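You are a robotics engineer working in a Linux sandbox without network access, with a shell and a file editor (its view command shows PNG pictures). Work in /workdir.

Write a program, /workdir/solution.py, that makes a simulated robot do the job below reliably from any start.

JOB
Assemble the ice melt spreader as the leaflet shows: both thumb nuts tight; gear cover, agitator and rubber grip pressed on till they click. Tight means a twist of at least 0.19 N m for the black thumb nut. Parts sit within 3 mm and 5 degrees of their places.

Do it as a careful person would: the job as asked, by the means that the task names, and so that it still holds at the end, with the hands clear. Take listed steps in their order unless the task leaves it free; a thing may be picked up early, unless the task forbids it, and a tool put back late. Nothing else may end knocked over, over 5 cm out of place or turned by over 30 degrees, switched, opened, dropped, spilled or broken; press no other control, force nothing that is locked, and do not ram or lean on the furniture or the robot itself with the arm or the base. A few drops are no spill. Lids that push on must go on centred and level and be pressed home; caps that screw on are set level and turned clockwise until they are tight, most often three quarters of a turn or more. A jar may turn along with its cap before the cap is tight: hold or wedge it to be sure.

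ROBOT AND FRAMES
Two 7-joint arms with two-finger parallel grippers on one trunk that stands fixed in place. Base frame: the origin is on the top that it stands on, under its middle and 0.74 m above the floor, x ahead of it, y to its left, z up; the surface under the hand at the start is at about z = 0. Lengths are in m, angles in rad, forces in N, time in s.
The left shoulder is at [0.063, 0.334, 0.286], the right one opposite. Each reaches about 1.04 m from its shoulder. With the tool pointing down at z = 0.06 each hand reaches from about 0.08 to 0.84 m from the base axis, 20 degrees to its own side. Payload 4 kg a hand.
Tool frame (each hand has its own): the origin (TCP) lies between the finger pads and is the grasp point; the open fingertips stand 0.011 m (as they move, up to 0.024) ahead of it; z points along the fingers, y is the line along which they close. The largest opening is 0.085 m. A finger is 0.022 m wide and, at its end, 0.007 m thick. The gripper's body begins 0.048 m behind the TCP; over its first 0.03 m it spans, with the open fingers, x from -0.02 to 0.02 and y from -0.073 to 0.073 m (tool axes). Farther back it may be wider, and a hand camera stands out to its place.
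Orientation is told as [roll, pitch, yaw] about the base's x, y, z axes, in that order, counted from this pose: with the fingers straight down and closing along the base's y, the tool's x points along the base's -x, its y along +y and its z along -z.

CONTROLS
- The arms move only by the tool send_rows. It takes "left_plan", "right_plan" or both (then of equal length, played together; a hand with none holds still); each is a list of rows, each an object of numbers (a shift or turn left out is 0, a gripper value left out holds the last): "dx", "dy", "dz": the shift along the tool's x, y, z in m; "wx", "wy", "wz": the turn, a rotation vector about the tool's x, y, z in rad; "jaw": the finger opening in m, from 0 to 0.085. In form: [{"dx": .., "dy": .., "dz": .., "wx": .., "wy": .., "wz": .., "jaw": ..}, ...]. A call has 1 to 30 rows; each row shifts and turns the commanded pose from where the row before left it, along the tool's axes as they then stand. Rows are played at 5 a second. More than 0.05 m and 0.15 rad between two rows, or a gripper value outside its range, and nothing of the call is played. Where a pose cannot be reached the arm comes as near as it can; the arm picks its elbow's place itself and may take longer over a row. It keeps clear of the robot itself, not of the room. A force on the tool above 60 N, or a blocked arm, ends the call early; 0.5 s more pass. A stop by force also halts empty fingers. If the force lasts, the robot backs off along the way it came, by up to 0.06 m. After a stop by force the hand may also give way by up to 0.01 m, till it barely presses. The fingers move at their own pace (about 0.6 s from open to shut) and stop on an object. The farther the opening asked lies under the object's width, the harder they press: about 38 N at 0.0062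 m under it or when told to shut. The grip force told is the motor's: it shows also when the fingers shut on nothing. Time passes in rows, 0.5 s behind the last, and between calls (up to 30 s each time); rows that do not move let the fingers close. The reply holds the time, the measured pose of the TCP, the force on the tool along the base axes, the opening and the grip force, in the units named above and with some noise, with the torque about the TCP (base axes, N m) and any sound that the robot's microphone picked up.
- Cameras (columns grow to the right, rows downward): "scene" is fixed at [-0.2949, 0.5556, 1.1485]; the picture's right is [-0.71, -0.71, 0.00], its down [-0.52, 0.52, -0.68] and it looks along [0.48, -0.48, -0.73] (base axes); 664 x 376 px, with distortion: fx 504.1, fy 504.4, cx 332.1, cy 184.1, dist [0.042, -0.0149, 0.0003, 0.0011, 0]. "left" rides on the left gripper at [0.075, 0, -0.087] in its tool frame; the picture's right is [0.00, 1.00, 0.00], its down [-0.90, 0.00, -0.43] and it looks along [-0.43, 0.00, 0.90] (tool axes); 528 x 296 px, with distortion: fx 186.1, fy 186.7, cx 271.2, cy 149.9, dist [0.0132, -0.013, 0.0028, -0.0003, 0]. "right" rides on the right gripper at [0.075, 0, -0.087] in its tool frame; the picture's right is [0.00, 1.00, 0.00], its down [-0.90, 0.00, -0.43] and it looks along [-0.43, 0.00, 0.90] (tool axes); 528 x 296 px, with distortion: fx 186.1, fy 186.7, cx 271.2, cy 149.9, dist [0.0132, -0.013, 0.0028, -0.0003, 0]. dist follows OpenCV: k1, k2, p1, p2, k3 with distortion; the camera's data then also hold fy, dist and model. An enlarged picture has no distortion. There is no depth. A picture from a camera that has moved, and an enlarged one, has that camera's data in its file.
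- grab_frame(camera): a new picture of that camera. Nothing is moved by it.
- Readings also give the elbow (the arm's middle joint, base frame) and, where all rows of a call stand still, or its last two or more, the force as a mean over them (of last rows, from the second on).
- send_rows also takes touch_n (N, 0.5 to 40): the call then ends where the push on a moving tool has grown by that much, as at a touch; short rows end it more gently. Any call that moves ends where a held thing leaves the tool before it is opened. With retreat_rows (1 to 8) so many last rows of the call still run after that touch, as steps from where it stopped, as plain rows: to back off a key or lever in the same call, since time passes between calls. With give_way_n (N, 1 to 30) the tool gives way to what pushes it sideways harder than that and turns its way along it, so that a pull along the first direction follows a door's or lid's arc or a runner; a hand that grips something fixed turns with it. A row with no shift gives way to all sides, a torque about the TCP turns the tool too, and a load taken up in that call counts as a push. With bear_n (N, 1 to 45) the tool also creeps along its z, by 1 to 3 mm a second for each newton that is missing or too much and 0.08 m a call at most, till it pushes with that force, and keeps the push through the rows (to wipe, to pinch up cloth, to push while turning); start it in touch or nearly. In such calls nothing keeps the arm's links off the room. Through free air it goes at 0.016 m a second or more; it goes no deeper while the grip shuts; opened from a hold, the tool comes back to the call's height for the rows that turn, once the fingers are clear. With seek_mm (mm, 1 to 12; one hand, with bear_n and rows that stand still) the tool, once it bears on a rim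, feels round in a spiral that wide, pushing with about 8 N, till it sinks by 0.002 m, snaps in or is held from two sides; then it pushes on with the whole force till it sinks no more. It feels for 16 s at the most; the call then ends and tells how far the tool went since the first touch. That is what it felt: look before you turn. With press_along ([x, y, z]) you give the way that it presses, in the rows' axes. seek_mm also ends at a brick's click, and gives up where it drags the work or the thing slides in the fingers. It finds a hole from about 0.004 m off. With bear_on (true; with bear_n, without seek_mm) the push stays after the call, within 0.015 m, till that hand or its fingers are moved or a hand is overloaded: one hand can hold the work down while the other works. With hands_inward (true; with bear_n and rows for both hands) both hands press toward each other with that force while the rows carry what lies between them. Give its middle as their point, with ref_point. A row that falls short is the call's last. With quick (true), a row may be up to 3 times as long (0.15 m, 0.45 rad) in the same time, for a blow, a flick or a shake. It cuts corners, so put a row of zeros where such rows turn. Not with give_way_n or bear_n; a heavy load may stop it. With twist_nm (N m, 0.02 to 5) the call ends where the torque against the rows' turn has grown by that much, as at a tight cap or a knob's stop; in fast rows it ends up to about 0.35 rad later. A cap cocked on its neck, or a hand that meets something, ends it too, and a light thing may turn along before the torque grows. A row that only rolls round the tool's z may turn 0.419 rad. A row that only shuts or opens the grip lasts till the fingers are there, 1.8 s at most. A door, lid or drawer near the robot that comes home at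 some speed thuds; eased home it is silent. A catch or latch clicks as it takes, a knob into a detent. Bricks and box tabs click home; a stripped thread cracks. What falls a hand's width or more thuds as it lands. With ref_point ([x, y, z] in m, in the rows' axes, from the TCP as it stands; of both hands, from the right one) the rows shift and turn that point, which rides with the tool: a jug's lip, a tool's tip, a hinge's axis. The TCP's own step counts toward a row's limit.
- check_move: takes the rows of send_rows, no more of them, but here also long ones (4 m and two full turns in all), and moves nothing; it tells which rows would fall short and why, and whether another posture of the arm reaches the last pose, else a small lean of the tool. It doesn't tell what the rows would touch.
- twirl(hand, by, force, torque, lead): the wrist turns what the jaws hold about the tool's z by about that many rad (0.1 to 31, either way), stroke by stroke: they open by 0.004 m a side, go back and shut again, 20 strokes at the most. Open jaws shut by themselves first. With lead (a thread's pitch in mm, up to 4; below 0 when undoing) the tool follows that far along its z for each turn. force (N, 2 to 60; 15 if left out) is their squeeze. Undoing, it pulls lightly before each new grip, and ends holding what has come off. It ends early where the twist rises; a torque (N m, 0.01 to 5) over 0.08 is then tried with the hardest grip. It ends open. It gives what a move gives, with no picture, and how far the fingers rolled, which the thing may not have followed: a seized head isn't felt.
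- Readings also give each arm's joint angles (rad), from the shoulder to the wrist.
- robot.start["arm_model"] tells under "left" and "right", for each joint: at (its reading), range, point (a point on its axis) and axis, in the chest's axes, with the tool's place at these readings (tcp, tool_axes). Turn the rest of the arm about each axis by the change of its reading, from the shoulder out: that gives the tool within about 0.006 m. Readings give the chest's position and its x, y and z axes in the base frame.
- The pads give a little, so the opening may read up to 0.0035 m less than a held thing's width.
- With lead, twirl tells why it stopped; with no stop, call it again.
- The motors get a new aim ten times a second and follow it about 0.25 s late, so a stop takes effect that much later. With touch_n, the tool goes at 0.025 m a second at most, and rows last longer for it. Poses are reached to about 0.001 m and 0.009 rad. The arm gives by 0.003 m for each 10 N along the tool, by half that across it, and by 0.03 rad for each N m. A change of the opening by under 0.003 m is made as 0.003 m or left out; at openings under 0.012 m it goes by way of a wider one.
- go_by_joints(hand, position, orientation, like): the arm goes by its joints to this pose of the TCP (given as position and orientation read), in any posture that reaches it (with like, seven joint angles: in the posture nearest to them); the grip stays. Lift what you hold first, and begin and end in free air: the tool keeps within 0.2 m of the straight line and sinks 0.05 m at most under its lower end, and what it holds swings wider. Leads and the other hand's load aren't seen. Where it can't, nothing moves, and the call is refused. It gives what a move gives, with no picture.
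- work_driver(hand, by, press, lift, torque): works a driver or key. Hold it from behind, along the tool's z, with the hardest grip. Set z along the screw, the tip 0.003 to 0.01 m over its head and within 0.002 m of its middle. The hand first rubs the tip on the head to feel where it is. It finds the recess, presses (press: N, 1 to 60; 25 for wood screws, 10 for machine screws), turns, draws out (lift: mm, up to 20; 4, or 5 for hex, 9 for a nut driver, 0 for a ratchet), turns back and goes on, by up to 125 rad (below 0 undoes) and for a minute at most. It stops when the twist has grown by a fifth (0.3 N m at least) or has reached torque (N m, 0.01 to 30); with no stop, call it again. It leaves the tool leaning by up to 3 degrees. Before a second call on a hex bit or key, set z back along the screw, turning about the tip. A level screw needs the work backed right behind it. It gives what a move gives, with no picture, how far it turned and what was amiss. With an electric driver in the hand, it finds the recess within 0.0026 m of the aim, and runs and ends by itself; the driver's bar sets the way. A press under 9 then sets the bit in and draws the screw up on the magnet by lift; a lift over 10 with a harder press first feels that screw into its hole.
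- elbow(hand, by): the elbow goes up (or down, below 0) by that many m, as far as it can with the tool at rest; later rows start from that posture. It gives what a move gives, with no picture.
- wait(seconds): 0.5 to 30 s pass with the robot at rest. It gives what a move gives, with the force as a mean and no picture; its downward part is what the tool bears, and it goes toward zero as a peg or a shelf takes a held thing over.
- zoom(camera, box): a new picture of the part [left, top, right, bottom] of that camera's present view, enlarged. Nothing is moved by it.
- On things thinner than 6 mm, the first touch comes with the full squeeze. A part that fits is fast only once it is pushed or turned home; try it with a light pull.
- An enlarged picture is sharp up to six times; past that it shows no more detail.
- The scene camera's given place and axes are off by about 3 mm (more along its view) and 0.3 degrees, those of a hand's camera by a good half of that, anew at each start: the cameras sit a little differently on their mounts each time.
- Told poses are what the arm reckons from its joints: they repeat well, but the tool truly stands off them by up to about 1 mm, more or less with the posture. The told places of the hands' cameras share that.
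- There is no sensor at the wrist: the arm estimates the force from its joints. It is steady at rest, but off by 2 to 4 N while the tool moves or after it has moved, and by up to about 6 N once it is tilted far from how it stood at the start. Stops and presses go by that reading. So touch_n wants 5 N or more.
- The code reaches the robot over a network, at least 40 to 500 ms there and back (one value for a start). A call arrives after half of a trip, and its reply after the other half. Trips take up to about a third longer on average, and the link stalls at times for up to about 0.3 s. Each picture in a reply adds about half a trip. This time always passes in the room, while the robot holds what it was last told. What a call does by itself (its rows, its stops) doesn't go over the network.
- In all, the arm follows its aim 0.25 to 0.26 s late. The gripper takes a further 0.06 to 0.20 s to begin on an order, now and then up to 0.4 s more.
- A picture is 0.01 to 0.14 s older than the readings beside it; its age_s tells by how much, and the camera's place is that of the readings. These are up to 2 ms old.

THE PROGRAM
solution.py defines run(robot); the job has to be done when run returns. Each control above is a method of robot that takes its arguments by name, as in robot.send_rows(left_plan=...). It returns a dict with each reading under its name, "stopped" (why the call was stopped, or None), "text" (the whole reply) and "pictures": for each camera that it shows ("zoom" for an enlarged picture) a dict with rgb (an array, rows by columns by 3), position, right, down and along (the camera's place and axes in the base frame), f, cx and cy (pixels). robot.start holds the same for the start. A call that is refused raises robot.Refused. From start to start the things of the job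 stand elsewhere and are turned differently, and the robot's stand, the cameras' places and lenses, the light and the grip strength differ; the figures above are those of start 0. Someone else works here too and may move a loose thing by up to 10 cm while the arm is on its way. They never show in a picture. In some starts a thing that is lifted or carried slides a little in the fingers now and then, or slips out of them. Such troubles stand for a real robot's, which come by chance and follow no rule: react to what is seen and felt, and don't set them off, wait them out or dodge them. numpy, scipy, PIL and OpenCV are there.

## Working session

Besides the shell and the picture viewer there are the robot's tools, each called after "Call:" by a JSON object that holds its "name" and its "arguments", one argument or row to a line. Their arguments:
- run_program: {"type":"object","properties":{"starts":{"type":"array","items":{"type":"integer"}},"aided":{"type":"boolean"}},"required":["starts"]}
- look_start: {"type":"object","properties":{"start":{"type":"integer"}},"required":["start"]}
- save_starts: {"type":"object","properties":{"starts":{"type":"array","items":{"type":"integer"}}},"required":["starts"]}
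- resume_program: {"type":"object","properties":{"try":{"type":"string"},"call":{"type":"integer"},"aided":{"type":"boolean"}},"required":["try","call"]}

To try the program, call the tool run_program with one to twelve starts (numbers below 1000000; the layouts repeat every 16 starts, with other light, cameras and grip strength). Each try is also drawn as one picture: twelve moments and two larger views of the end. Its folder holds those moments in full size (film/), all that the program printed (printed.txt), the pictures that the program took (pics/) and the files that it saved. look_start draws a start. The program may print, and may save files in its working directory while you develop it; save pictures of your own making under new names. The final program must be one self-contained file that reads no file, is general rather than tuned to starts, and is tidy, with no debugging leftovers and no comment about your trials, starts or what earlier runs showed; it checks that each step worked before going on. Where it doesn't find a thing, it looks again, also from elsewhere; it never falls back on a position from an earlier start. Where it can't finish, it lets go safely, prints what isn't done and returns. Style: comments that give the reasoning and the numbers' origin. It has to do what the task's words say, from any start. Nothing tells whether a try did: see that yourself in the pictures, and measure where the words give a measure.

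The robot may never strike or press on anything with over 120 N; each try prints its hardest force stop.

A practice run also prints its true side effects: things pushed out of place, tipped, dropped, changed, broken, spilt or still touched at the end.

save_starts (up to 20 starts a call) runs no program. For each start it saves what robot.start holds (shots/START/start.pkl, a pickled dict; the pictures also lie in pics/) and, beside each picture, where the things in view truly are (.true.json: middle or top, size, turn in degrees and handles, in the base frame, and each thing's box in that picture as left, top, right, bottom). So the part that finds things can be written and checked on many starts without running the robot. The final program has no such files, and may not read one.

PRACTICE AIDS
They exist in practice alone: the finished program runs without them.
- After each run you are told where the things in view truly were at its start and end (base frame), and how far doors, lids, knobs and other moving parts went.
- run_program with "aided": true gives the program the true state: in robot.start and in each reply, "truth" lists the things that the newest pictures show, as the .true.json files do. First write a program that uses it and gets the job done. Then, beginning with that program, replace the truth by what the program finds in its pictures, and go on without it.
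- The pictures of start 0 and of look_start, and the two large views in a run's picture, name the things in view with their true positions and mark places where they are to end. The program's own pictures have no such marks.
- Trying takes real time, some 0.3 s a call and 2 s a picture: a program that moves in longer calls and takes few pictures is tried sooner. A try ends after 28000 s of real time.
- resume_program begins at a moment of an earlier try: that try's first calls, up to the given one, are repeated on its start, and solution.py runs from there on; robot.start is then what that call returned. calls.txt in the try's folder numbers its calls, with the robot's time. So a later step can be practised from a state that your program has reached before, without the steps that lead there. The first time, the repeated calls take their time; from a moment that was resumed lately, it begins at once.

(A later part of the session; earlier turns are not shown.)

```bash
cd /workdir; ls -la . src dev; cat src/a_geom.py
```

```text
.:
total 68
drwxr-xr-x  9 agent agent  4096 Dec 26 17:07 .
drwxr-xr-x 22 root  root   4096 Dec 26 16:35 ..
drwxr-xr-x  2 agent agent  4096 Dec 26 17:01 __pycache__
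drwxr-xr-x  2 agent agent  4096 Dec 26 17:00 dev
drwxr-xr-x  2 agent agent  4096 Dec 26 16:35 pics
drwxr-xr-x 15 agent agent  4096 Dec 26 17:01 runs
drwxr-xr-x 18 agent agent  4096 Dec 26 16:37 shots
-rw-r--r--  1 agent agent 27752 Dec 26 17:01 solution.py
drwxr-xr-x  2 agent agent  4096 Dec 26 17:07 src
drwxr-xr-x  3 agent agent  4096 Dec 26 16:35 start0

dev:
total 44
drwxr-xr-x 2 agent agent 4096 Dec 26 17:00 .
drwxr-xr-x 9 agent agent 4096 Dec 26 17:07 ..
-rw-r--r-- 1 agent agent 2958 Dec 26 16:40 base.py
-rwxr-xr-x 1 agent agent  167 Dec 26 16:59 build.sh
-rw-r--r-- 1 agent agent 6327 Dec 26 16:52 lib.py
-rw-r--r-- 1 agent agent  825 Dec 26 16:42 mont.py
-rw-r--r-- 1 agent agent  697 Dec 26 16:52 t1.py
-rw-r--r-- 1 agent agent 1239 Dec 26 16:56 t2.py
-rw-r--r-- 1 agent agent 1391 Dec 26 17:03 t3.py
-rw-r--r-- 1 agent agent  881 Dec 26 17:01 tail1.py

src:
total 64
drwxr-xr-x 2 agent agent  4096 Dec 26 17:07 .
drwxr-xr-x 9 agent agent  4096 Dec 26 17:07 ..
-rw-r--r-- 1 agent agent  9231 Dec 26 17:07 a_geom.py
-rw-r--r-- 1 agent agent  5892 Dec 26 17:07 b_parts.py
-rw-r--r-- 1 agent agent 10055 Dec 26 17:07 c_vision.py
-rw-r--r-- 1 agent agent  6156 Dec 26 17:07 d_arm.py
-rw-r--r-- 1 agent agent 14718 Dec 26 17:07 e_motion.py
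import functools
import itertools

import cv2
import numpy as np
from scipy.spatial.transform import Rotation

MM = 0.001
DEG = np.pi / 180
UP = np.array([0.0, 0.0, 1.0])


# ---------------------------------------------------------------- poses
# A pose is a 4 x 4 matrix; lengths are in metres unless they are marked MM.

def pose(rotation=None, position=(0, 0, 0)):
    T = np.eye(4)
    if rotation is not None:
        T[:3, :3] = rotation
    T[:3, 3] = position
    return T


def shift(x=0.0, y=0.0, z=0.0):
    return pose(None, (x, y, z))


def turn(x=0.0, y=0.0, z=0.0):
    """The pose that turns by this rotation vector."""
    return pose(cv2.Rodrigues(np.array([x, y, z], float))[0])


def inv(T):
    return pose(T[:3, :3].T, -T[:3, :3].T @ T[:3, 3])


def apply(T, points):
    return np.asarray(points, float) @ T[:3, :3].T + T[:3, 3]


def rotvec(T):
    return Rotation.from_matrix(T[:3, :3]).as_rotvec()


def norm(v):
    return float(np.linalg.norm(v))


def unit(v):
    return v / (np.linalg.norm(v, axis=-1, keepdims=True) + 1e-12)


def wrap(angle, period=2 * np.pi):
    return (angle + period / 2) % period - period / 2


def heading(T):
    """The direction of a pose's x axis, seen from above."""
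    return float(np.arctan2(T[1, 0], T[0, 0]))


def lean(T):
    """The angle between a pose's z axis and the vertical."""
    return float(np.arccos(np.clip(T[2, 2], -1, 1)))


def upright(x, y, yaw=0.0, z=0.0):
    return shift(x, y, z) @ turn(z=yaw)


def nudge(T, twist, frame):
    """T, shifted along and turned about the axes of frame (three shifts, three turns)."""
    return frame @ shift(*twist[:3]) @ turn(*twist[3:]) @ inv(frame) @ T


def between(A, B, share):
    """The pose that lies this share of the way from A to B."""
    T = A @ turn(*(share * rotvec(inv(A) @ B)))
    T[:3, 3] = A[:3, 3] + share * (B[:3, 3] - A[:3, 3])
    return T


# ---------------------------------------------------------------- shapes

class Shape:
    """A rigid thing made of tubes along its z axis and of boxes, given in millimetres.

    The solids tell what the thing hides and what it fills; the edges are what is looked for
    in pictures."""

    def __init__(self, spacing=2.0):
        self.spacing = spacing
        self.tubes = np.zeros((0, 6))       # x, y, z0, z1, outer radius, inner radius
        self.boxes = np.zeros((0, 2, 3))    # lower and upper corner
        self.points = np.zeros((0, 3))
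        self.tangents = np.zeros((0, 3))
        self.rounds = []                    # round walls, whose outline depends on the viewpoint
        self.tags = []  # DEV

    def _edge(self, points, tangents):
        self.points = np.vstack([self.points, points * MM])
        self.tangents = np.vstack([self.tangents, unit(tangents)])

    def _along(self, length):
        count = max(2, int(length / self.spacing))
        return (np.arange(count) + 0.5) / count

    def line(self, a, b):
        a, b = np.array(a, float), np.array(b, float)
        share = self._along(norm(b - a))[:, None]
        self._edge(a + share * (b - a), np.tile(b - a, (len(share), 1)))
        self.tags += [('line', tuple(a), tuple(b))] * len(share)  # DEV
        return self

    def loop(self, x0, x1, y0, y1, z, trim=0.0):
        """A level rectangle of edges that leaves out its rounded corners."""
        for y in (y0, y1):
            self.line((x0 + trim, y, z), (x1 - trim, y, z))
        for x in (x0, x1):
            self.line((x, y0 + trim, z), (x, y1 - trim, z))
        return self

    def ring(self, r, z, at=(0, 0)):
        a = 2 * np.pi * self._along(max(2 * np.pi * r, 20 * self.spacing))
        c, s = np.cos(a), np.sin(a)
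        self._edge(np.c_[at[0] + r * c, at[1] + r * s, z + 0 * a], np.c_[-s, c, 0 * a])
        self.tags += [('ring', r, z, at)] * len(a)  # DEV
        return self

    def tube(self, r, z0, z1, at=(0, 0), hole=0.0, top=None, wall=True):
        """A cylinder or, with another radius at the top, a cone; a cone is filled with slices."""
        top = r if top is None else top
        levels = np.linspace(0, 1, 2 + int(abs(top - r) / 3))
        for lo, hi in zip(levels, levels[1:]):
            outer = r + (top - r) * (lo if top > r else hi)
            inner = hole and hole + outer - r
            row = [*at, z0 + lo * (z1 - z0), z0 + hi * (z1 - z0), outer, inner]
            self.tubes = np.vstack([self.tubes, np.array(row) * MM])
        if wall:
            self.rounds.append((np.array(at) * MM, z0 * MM, z1 * MM, r * MM, top * MM, self._along(z1 - z0)))
        return self

    def box(self, x0, x1, y0, y1, z0, z1):
        corners = np.sort([[x0, y0, z0], [x1, y1, z1]], axis=0) * MM
        self.boxes = np.concatenate([self.boxes, corners[None]])
        return self

    def edges(self, eye):
        """Edge points and their directions for a viewer at eye, all in the shape's own frame."""
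        points, tangents = [self.points], [self.tangents]
        self.last_tags = list(self.tags)  # DEV
        for at, z0, z1, r0, r1, share in self.rounds:
            d = eye[:2] - at
            reach = r0 + (r1 - r0) * (eye[2] - z0) / (z1 - z0)
            if abs(reach) > 0.95 * norm(d):
                continue
            for side in (-1, 1):
                a = np.arctan2(d[1], d[0]) + side * np.arccos(reach / norm(d))
                out = np.array([np.cos(a), np.sin(a)])
                lo, hi = np.r_[at + r0 * out, z0], np.r_[at + r1 * out, z1]
                points.append(lo + share[:, None] * (hi - lo))
                tangents.append(np.tile(unit(hi - lo), (len(share), 1)))
                self.last_tags += [('wall', round(r0 / MM, 2), round(z0 / MM, 1), round(z1 / MM, 1), tuple(np.round(at / MM, 1)))] * len(share)  # DEV
        return np.vstack(points), np.vstack(tangents)

    def hides(self, points, eye, grow=-0.4 * MM):
        """Which lines of sight from points to eye pass through the solids, grown by so much."""
        p, d = points[:, None, :], (eye - points)[:, None, :] + 1e-12
        hidden = np.zeros(len(points), bool)
        if len(self.boxes):
            a, b = (self.boxes[:, 0] - grow - p) / d, (self.boxes[:, 1] + grow - p) / d
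            enter, leave = np.minimum(a, b).max(2), np.maximum(a, b).min(2)
            hidden |= (np.maximum(enter, 0) < np.minimum(leave, 1)).any(1)
        if len(self.tubes):
            x, y, z0, z1, outer, inner = self.tubes.T
            a, b = (z0 - grow - p[..., 2]) / d[..., 2], (z1 + grow - p[..., 2]) / d[..., 2]
            enter, leave = np.maximum(np.minimum(a, b), 0), np.minimum(np.maximum(a, b), 1)
            px, py, dx, dy = p[..., 0] - x, p[..., 1] - y, d[..., 0], d[..., 1]

            def radius(t):
                return np.hypot(px + t * dx, py + t * dy)

            nearest = np.clip(-(px * dx + py * dy) / (dx * dx + dy * dy), enter, leave)
            farthest = np.maximum(radius(enter), radius(leave))
            hidden |= ((enter < leave) & (radius(nearest) < outer + grow)
                       & ((farthest > inner - grow) | (inner == 0))).any(1)
        return hidden

    def distance(self, points):
        """How far points lie from the solids (zero inside them)."""
        p = points[:, None, :]
        best = np.full(len(points), np.inf)
        if len(self.boxes):
            out = np.maximum(np.maximum(self.boxes[:, 0] - p, p - self.boxes[:, 1]), 0)
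            best = np.sqrt((out * out).sum(2).min(1))
        if len(self.tubes):
            x, y, z0, z1, outer, inner = self.tubes.T
            r = np.hypot(p[..., 0] - x, p[..., 1] - y)
            across = np.maximum(np.maximum(r - outer, inner - r), 0)
            along = np.maximum(np.maximum(z0 - p[..., 2], p[..., 2] - z1), 0)
            best = np.minimum(best, np.hypot(across, along).min(1))
        return best

    def outline(self):
        """Some points spread over the shape's outside."""
        corners = [list(itertools.product(*box.T)) for box in self.boxes]
        a = np.arange(12) * np.pi / 6
        rims = [np.c_[x + r * np.cos(a), y + r * np.sin(a), z + 0 * a]
                for x, y, z0, z1, r, _ in self.tubes for z in np.linspace(z0, z1, 2 + int((z1 - z0) / 0.02))]
        points = np.vstack(corners + rims)
        return points[np.unique(np.round(points / (8 * MM)), axis=0, return_index=True)[1]]


class Group:
    """Several shapes, each at its pose, that are treated as one."""

    def __init__(self, members):
        self.members = [(shape, T, inv(T)) for shape, T in members]

    def edges(self, eye):
        found = [(shape.edges(apply(back, eye)), T) for shape, T, back in self.members]
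        return np.vstack([apply(T, p) for (p, _), T in found]), np.vstack([t @ T[:3, :3].T for (_, t), T in found])

    def hides(self, points, eye, grow=-0.4 * MM):
        hidden = np.zeros(len(points), bool)
        for shape, _, back in self.members:
            hidden[~hidden] = shape.hides(apply(back, points[~hidden]), apply(back, eye), grow)
        return hidden

    def distance(self, points):
        return np.min([shape.distance(apply(back, points)) for shape, _, back in self.members], axis=0)

    def outline(self):
        return np.vstack([apply(T, shape.outline()) for shape, T, _ in self.members])
```

```bash
cd /workdir; cat src/b_parts.py src/c_vision.py
```

```text
# ---------------------------------------------------------------- the parts
# Sizes in millimetres, measured on the parts. The body's origin is on the table under the spindle's
# bushing; its x axis points to the crank. A part that stands has its origin at its foot.

POSTS = [(-52, -40), (-52, 40), (52, -40), (52, 40)]
STUDS = [(-52, -40), (52, 40)]
GRIP_POST = (-104, 0)


def body_shape():
    s = Shape(2.5).box(-63, 71, -49, 49, 1, 21).box(-123, -63, -18, 18, 1, 21)
    for at in POSTS:
        s.tube(5.8, 50, 110, at).tube(6.5, 21, 50, at, wall=False).ring(5.8, 110, at)
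        if at in STUDS:
            s.tube(4, 110, 121, at).ring(3.1, 122, at)
        else:
            s.tube(3.8, 110, 116.5, at).ring(3.8, 116.4, at)
    s.tube(8.8, 30, 109, GRIP_POST).ring(7, 111.3, GRIP_POST)
    # The gearbox's walls and the fork, each with a notch for the crank's axle.
    for y in (-1, 1):
        s.box(-26, 40, 27 * y, 31 * y, 21, 56).box(35.5, 40, 4.5 * y, 31 * y, 21, 56)
        s.box(65.3, 70.4, 4.5 * y, 10 * y, 21, 56).loop(65.3, 70.4, 4.6 * y, 10 * y, 56)
        s.line((35.4, 7 * y, 55.8), (35.4, 26 * y, 55.8)).line((39.8, 7 * y, 55.8), (39.8, 30 * y, 55.8))
        s.line((-22, 27 * y, 55.8), (35, 27 * y, 55.8)).line((-26, 31 * y, 55.4), (39, 31 * y, 55.4))
    s.box(-26, -22.5, -31, 31, 21, 56).box(35.5, 40, -5, 5, 21, 46).box(65.3, 70.4, -5, 5, 21, 46)
    s.line((-22.5, -26, 55.8), (-22.5, 26, 55.8)).line((-26.2, -30, 55.8), (-26.2, 30, 55.8))
    return s.tube(7.8, 21, 35, hole=4.6, wall=False).ring(7.8, 35).ring(5.3, 35)


def spindle_shape():
    return Shape(2.0).tube(3.9, 18, 116).tube(3.9, 0, 10).ring(3.2, 117).tube(11, 10, 18, wall=False)


def crank_shape():
    """z runs along the axle from the gear's outer face, x along the arm to the knob."""
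    s = Shape(1.5).tube(19, 0, 5.5, wall=False).tube(4, 5.5, 62)
    s.tube(6.9, 14, 19).ring(6.9, 14).ring(6.9, 19).tube(6.9, 26, 47).ring(6.7, 26).ring(6.7, 46.8)
    s.box(-5.5, 41, -5.4, 5.4, 62, 66).line((-5.5, -4, 63), (-5.5, 4, 63))
    for y, z in itertools.product((-5.3, 5.3), (62.4, 65.6)):
        s.line((-4, y, z), (28, y, z))
    return s.tube(7.6, 69, 88, (36, 0)).tube(7.6, 88, 91, (36, 0), top=5.6).ring(5.6, 91, (36, 0))


def cover_shape():
    """Its origin lies under the boss; the slot for the crank's axle is on +x."""
    s = Shape(2.0).box(-28.5, 44, -34, 34, 24, 26).loop(-28.5, 44, -34, 34, 25.8, 2).loop(-28.5, 44, -34, 34, 0, 2)
    s.box(-28.5, -26.5, -34, 34, 0, 26).box(42, 44, -34, 34, 0, 26)
    s.box(-28.5, 44, 32, 34, 0, 26).box(-28.5, 44, -34, -32, 0, 26)
    for x, y in itertools.product((-28.3, 43.8), (-33.8, 33.8)):
        s.line((x, y, 1), (x, y, 25))
    return s.tube(10.9, 26, 36, hole=4.5).ring(10.8, 35.8).ring(4.8, 35.8)


def spinner_shape():
    s = Shape(2.0).tube(44, 0, 2.5, wall=False).ring(44, 2.3)
    s.tube(10, 2.5, 22, hole=4.3).ring(9.9, 21.8).ring(4.3, 22)
    s.box(-43.5, 43.5, -1, 1, 2, 10.5).box(-1, 1, -43.5, 43.5, 2, 10.5)
    for a, b in itertools.product((-1, 1), (-1, 1)):
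        s.line((12 * a, b, 10.5), (43 * a, b, 10.5)).line((b, 12 * a, 10.5), (b, 43 * a, 10.5))
    return s


def deck_shape():
    s = Shape(2.5).box(-62, 62, -50, 50, 0, 4).loop(-62, 62, -50, 50, 3.8, 8)
    s.tube(28.5, 4, 17, hole=26).ring(28.6, 16.8).ring(26, 16.8).ring(4.8, 4.2)
    for at in POSTS:
        s.ring(4.55, 4.2, at)
    return s


def nut_shape():
    return Shape(1.0).tube(12.4, 0, 15, hole=4).ring(12.4, 14.8).ring(4.3, 15).ring(12.1, 0)


def flow_disc_shape():
    s = Shape(1.5).tube(25, 0, 3, wall=False).ring(25.1, 2.8).ring(4.85, 3, (0, 17)).ring(4.85, 3, (0, -17))
    return s.tube(8.3, 3, 19, hole=4.3).ring(8.3, 18.8).ring(4.5, 19)


def agitator_shape():
    s = Shape(1.0).tube(8.4, 0, 18).ring(8.1, 17.7).ring(8.4, 0.3).box(-22, 22, -1.5, 1.5, 0.5, 7.2)
    for a, y, z in itertools.product((-1, 1), (-1.5, 1.5), (0.8, 7.1)):
        s.line((10 * a, y, z), (21.5 * a, y, z))
    return s


def grip_shape():
    """Its origin is the middle of the open end."""
    s = Shape(2.0).tube(14.5, 0, 84, hole=10).tube(14.5, 84, 89.5, top=11.9)
    return s.ring(14.3, 0).ring(10, 0).ring(11.9, 89.5)


def hopper_shape():
    s = Shape(3.0).tube(31.8, 0, 16, hole=29).tube(31.8, 16, 55, hole=29, top=62).tube(62, 55, 80, hole=59)
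    return s.ring(62, 79.8).ring(59, 80).ring(31.8, 0)


def sieve_shape():
    s = Shape(3.0).tube(58, 0, 2.5, hole=53, wall=False).tube(7.8, 0, 24).ring(7.6, 23.6)
    for r in (58.2, 52.6, 43.2, 40.7, 32.2, 29.7):
        s.ring(r, 2)
    for a, side in itertools.product(np.arange(12) * np.pi / 6, (-1, 1)):
        s.line(*[(r * np.cos(a) - side * np.sin(a), r * np.sin(a) + side * np.cos(a), 2) for r in (22, 52)])
    return s


def holder_shape():
    return Shape(2.0).box(-28, 28, -28, 28, 0, 15).loop(-27.8, 27.8, -27.8, 27.8, 14.8, 2)


def rest_shape():
    """The crank's axle lies along x in the notches of the two uprights."""
    s = Shape(2.0).box(-27, 27, -26, 26, 0, 4).loop(-27, 27, -26, 26, 4, 1)
    for x, y in itertools.product((-11.7, 18.3), (-1, 1)):
        s.box(x - 2.3, x + 2.3, 5 * y, 16 * y, 4, 54).box(x - 2.3, x + 2.3, 0, 5 * y, 4, 46)
        s.loop(x - 2.3, x + 2.3, 5.5 * y, 16 * y, 54).line((x - 2.3, 16 * y, 6), (x - 2.3, 16 * y, 53))
        s.line((x + 2.3, 16 * y, 6), (x + 2.3, 16 * y, 53))
    return s


def leaflet_shape():
    """The leaflet's board leans back along +x; it is filled with steps that enclose it."""
    s = Shape(12.0)
    for x in np.arange(-97, 97, 12):
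        s.box(x, 97, -210, 210, 0, min(265, (x + 97 + 14) * 1.5))
    return s


def trunk_shape():
    """The robot's middle post, in the base frame: a foot, a plate and a pole that leans backward."""
    s = Shape().tube(54, 0, 60).box(-110, 55, -26, 26, 60, 112)
    for z in range(100, 900, 50):
        s.tube(28, z, z + 50, (-20 - 0.25 * (z - 75), 0))
    return s


# ---------------------------------------------------------------- fitting shapes to pictures

EDGE_FLOOR = 0.008      # tone step per pixel that the cameras' grain alone does not reach


class Camera:
    """A pinhole camera (x right, y down, z ahead) with the shapes that ride in front of it."""

    def __init__(self, T, f, centre, size, screens=()):
        self.pose, self.f, self.screens = T, float(f), list(screens)
        self.centre, self.size = np.array(centre, float), np.array(size)

    @property
    def eye(self):
        return self.pose[:3, 3]

    def project(self, points):
        local = (points - self.eye) @ self.pose[:3, :3]
        return self.centre + self.f * local[..., :2] / np.maximum(local[..., 2:], 1e-3)

    def pixel(self, point):
        """The width of a pixel at this point."""
        return max((point - self.eye) @ self.pose[:3, 2], 0.02) / self.f

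    def on_level(self, pixels, z):
        """Where the rays through pixels meet the level z."""
        rays = (np.atleast_2d(pixels) - self.centre) / self.f
        rays = np.c_[rays, np.ones(len(rays))] @ self.pose[:3, :3].T
        return self.eye + rays * (z - self.eye[2]) / np.minimum(rays[:, 2:], -1e-3)

    def inside(self, pixels, border=3):
        return ((pixels >= border) & (pixels <= self.size - 1 - border)).all(-1)

    def clear(self, points, others=()):
        """Which points lie in the picture with neither the robot nor other things before them."""
        seen = self.inside(self.project(points))
        for shape, T in [*self.screens, *others]:
            back = inv(T)
            seen[seen] = ~shape.hides(apply(back, points[seen]), apply(back, self.eye), 0.7 * MM)
        return seen

    def edges(self, shape, T, others=()):
        """The shape's visible edge points (own frame), their pixels and their normals in the picture."""
        eye = apply(inv(T), self.eye)
        points, tangents = shape.edges(eye)
        world = apply(T, points)
        pixels = self.project(world)
        run = self.project(apply(T, points + 0.1 * MM * tangents)) - pixels
        # An edge that runs along the line of sight has no direction in the picture.
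        seen = np.linalg.norm(run, axis=1) > 0.25 * 0.1 * MM / self.pixel(T[:3, 3])
        seen &= self.clear(world, others)
        seen[seen] = ~shape.hides(points[seen], eye)
        self.last_tags = [t for t, s in zip(getattr(shape, 'last_tags', []), seen) if s]  # DEV
        run = unit(run[seen])
        return points[seen], pixels[seen], np.c_[-run[:, 1], run[:, 0]]


class View(Camera):
    """One picture without distortion. mount corrects the camera's told pose."""

    def __init__(self, picture, mount=np.eye(4), screens=()):
        axes = np.array([picture['right'], picture['down'], picture['along']], float).T
        self.told = pose(Rotation.from_matrix(axes).as_matrix(), picture['position'])
        self.rgb = np.ascontiguousarray(picture['rgb'])
        # cx and cy count from a pixel's corner, OpenCV from its middle.
        cx, cy, f = picture['cx'] - 0.5, picture['cy'] - 0.5, picture['f']
        super().__init__(self.told @ mount, f, (cx, cy), self.rgb.shape[1::-1], screens)
        if 'dist' in picture:
            own, plain = (np.array([[f, 0, cx], [0, fy, cy], [0, 0, 1.0]]) for fy in (picture.get('fy', f), f))
            maps = cv2.initUndistortRectifyMap(own, np.array(picture['dist'], float), None, plain,
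                                               self.rgb.shape[1::-1], cv2.CV_32FC1)
            self.rgb = cv2.remap(self.rgb, *maps, cv2.INTER_LINEAR, borderMode=cv2.BORDER_REPLICATE)
        # The square root gives edges on black parts a fair weight beside those on bright ones.
        self.tone = cv2.GaussianBlur(np.sqrt(self.rgb.astype(np.float32) / 255), (0, 0), 0.8)
        self._slopes = {}

    def slopes(self, blur):
        """For eight directions, how much each pixel looks like an edge (0 to 1), spread by blur pixels."""
        blur = round(2 ** (round(2 * np.log2(max(blur, 0.7))) / 2), 2)
        if blur not in self._slopes:
            gx, gy = (cv2.Sobel(self.tone, -1, *order, scale=1 / 8) for order in ((1, 0), (0, 1)))
            maps = []
            for a in np.arange(8) * np.pi / 8:
                across = np.linalg.norm(gx * np.cos(a) + gy * np.sin(a), axis=2)
                lengthwise = np.linalg.norm(gy * np.cos(a) - gx * np.sin(a), axis=2)
                strength = np.maximum(across - 1.5 * lengthwise, 0).astype(np.float32)
                strength = strength / (strength + 2 * EDGE_FLOOR)
                maps.append(cv2.GaussianBlur(strength, (0, 0), blur))
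            self._slopes[blur] = np.array(maps)
        return self._slopes[blur]

    def nearest_edges(self, pixels, normals, reach):
        """Along each normal: the offset in pixels of the likeliest edge within reach, and its strength."""
        steps = np.arange(-np.ceil(2 * reach) - 2, np.ceil(2 * reach) + 3) / 2
        profile = 0
        for side in (-1.5, 0, 1.5):
            at = (pixels + side * normals[:, ::-1] * (1, -1))[:, None] + steps[:, None] * normals[:, None]
            profile = profile + cv2.remap(self.tone, at.astype(np.float32), None, cv2.INTER_LINEAR,
                                          borderMode=cv2.BORDER_REPLICATE) / 3
        slope = np.linalg.norm(profile[:, 2:] - profile[:, :-2], axis=2)
        before, here, after = slope[:, :-2], slope[:, 1:-1], slope[:, 2:]
        steps = steps[2:-2]
        merit = (here >= before) * (here > after) * here / (here + 3 * EDGE_FLOOR)
        merit = merit * np.exp(-(steps / reach) ** 2)
        best = np.arange(len(pixels)), merit.argmax(1)
        bend = np.minimum(before[best] - 2 * here[best] + after[best], -1e-6)
        offset = steps[best[1]] + np.clip(0.25 * (before[best] - after[best]) / bend, -0.25, 0.25)
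        return offset, here[best] * (merit[best] > 0)


def twist_rows(view, world, normals, frame):
    """How far each point moves along its normal in the picture for a small twist about frame."""
    local = (world - view.eye) @ view.pose[:3, :3]
    pull = np.c_[normals, -(normals * local[:, :2]).sum(1) / local[:, 2]] * view.f / local[:, 2:]
    pull = pull @ view.pose[:3, :3].T
    return np.c_[pull @ frame[:3, :3], np.cross(world - frame[:3, 3], pull) @ frame[:3, :3]]


def matches(view, shape, T, reach, others=()):
    """Edge points (base frame), normals, offsets to the edges found and weights, within reach metres."""
    points, pixels, normals = view.edges(shape, T, others)
    if len(points) == 0:
        return points, normals, np.zeros(0), np.zeros(0)
    reach = max(reach / view.pixel(T[:3, 3]), 1.5)
    offset, strength = view.nearest_edges(pixels, normals, reach)
    weight = (strength > EDGE_FLOOR) * strength / (strength + 3 * EDGE_FLOOR) / (1 + (2.5 * offset / reach) ** 2)
    return apply(T, points), normals, offset, weight


def trust(view, weight, T, reach):
    """Weights for a fit. Neighbouring edge points share their errors (bevels, shading), so a whole
    picture counts as some 25 measurements of 0.2 mm each, and as less while the match is rough."""
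    return weight * 25 / (weight.sum() + 25) * (view.pixel(T[:3, 3]) / max(0.2 * MM, reach / 8)) ** 2


def refine(views, shape, T, freedom, frame=None, others=(), reach=2 * MM):
    """The pose near T at which the shape's edges lie on those in the views.

    freedom tells how far the thing may be off in each of the six ways of frame (by default the
    base axes, set at the thing); 0 locks a way."""
    frame = shift(*T[:3, 3]) if frame is None else frame
    freedom = np.array(freedom, float)
    twist, start = np.zeros(6), T
    for step in np.geomspace(reach, min(reach, 0.6 * MM), 6).tolist() + [min(reach, 0.6 * MM)] * 2:
        lhs, rhs = np.eye(6), -twist
        for view in views:
            world, normals, offset, weight = matches(view, shape, T, step, others)
            rows = twist_rows(view, world, normals, frame) * freedom
            weight = trust(view, weight, T, step)
            lhs = lhs + rows.T @ (rows * weight[:, None])
            rhs = rhs + rows.T @ (offset * weight)
        twist = twist + np.linalg.solve(lhs, rhs)
        T = nudge(start, twist * freedom, frame)
    return T


def support(views, shape, T, others=()):
    """The share of the shape's visible edge points that have an edge right on them, and their number."""
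    good = total = 0
    for view in views:
        _, _, offset, weight = matches(view, shape, T, 1.0 * MM, others)
        good += np.sum((weight > 0) & (np.abs(offset) < max(1.0, 0.5 * MM / view.pixel(T[:3, 3]))))
        total += len(offset)
    return good / max(total, 1), total


def sweep(views, shape, guesses, shifts, step, others=(), keep=3):
    """The best few poses among all guesses, each tried with all shifts (spaced by about step)."""
    found = []
    for T in guesses:
        score, count = np.zeros(len(shifts)), 0
        for view in views:
            points, _, normals = view.edges(shape, T, others)
            few = slice(None, None, 1 + len(points) // 250)
            points, normals = apply(T, points[few]), normals[few]
            way = np.round(np.arctan2(normals[:, 1], normals[:, 0]) / (np.pi / 8)).astype(int) % 8
            pixels = np.round(view.project(points[None] + shifts[:, None])).astype(int)
            pixels = np.clip(pixels, 0, view.size - 1)
            score += view.slopes(0.5 * step / view.pixel(T[:3, 3]))[way, pixels[..., 1], pixels[..., 0]].sum(1)
            count += len(points)
        found.append((score.max() / (count + 20), shift(*shifts[score.argmax()]) @ T))
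    found.sort(key=lambda entry: -entry[0])
    return [T for _, T in found[:keep]]


def grid(radius, step, axes=np.eye(3)[:2]):
    """Shifts along the axes, spaced by step, within radius."""
    ticks = np.arange(-int(radius / step), int(radius / step) + 1) * step
    shifts = np.array(list(itertools.product(ticks, repeat=len(axes)))) @ np.array(axes)
    return shifts[np.linalg.norm(shifts, axis=1) <= radius * 1.001]
```

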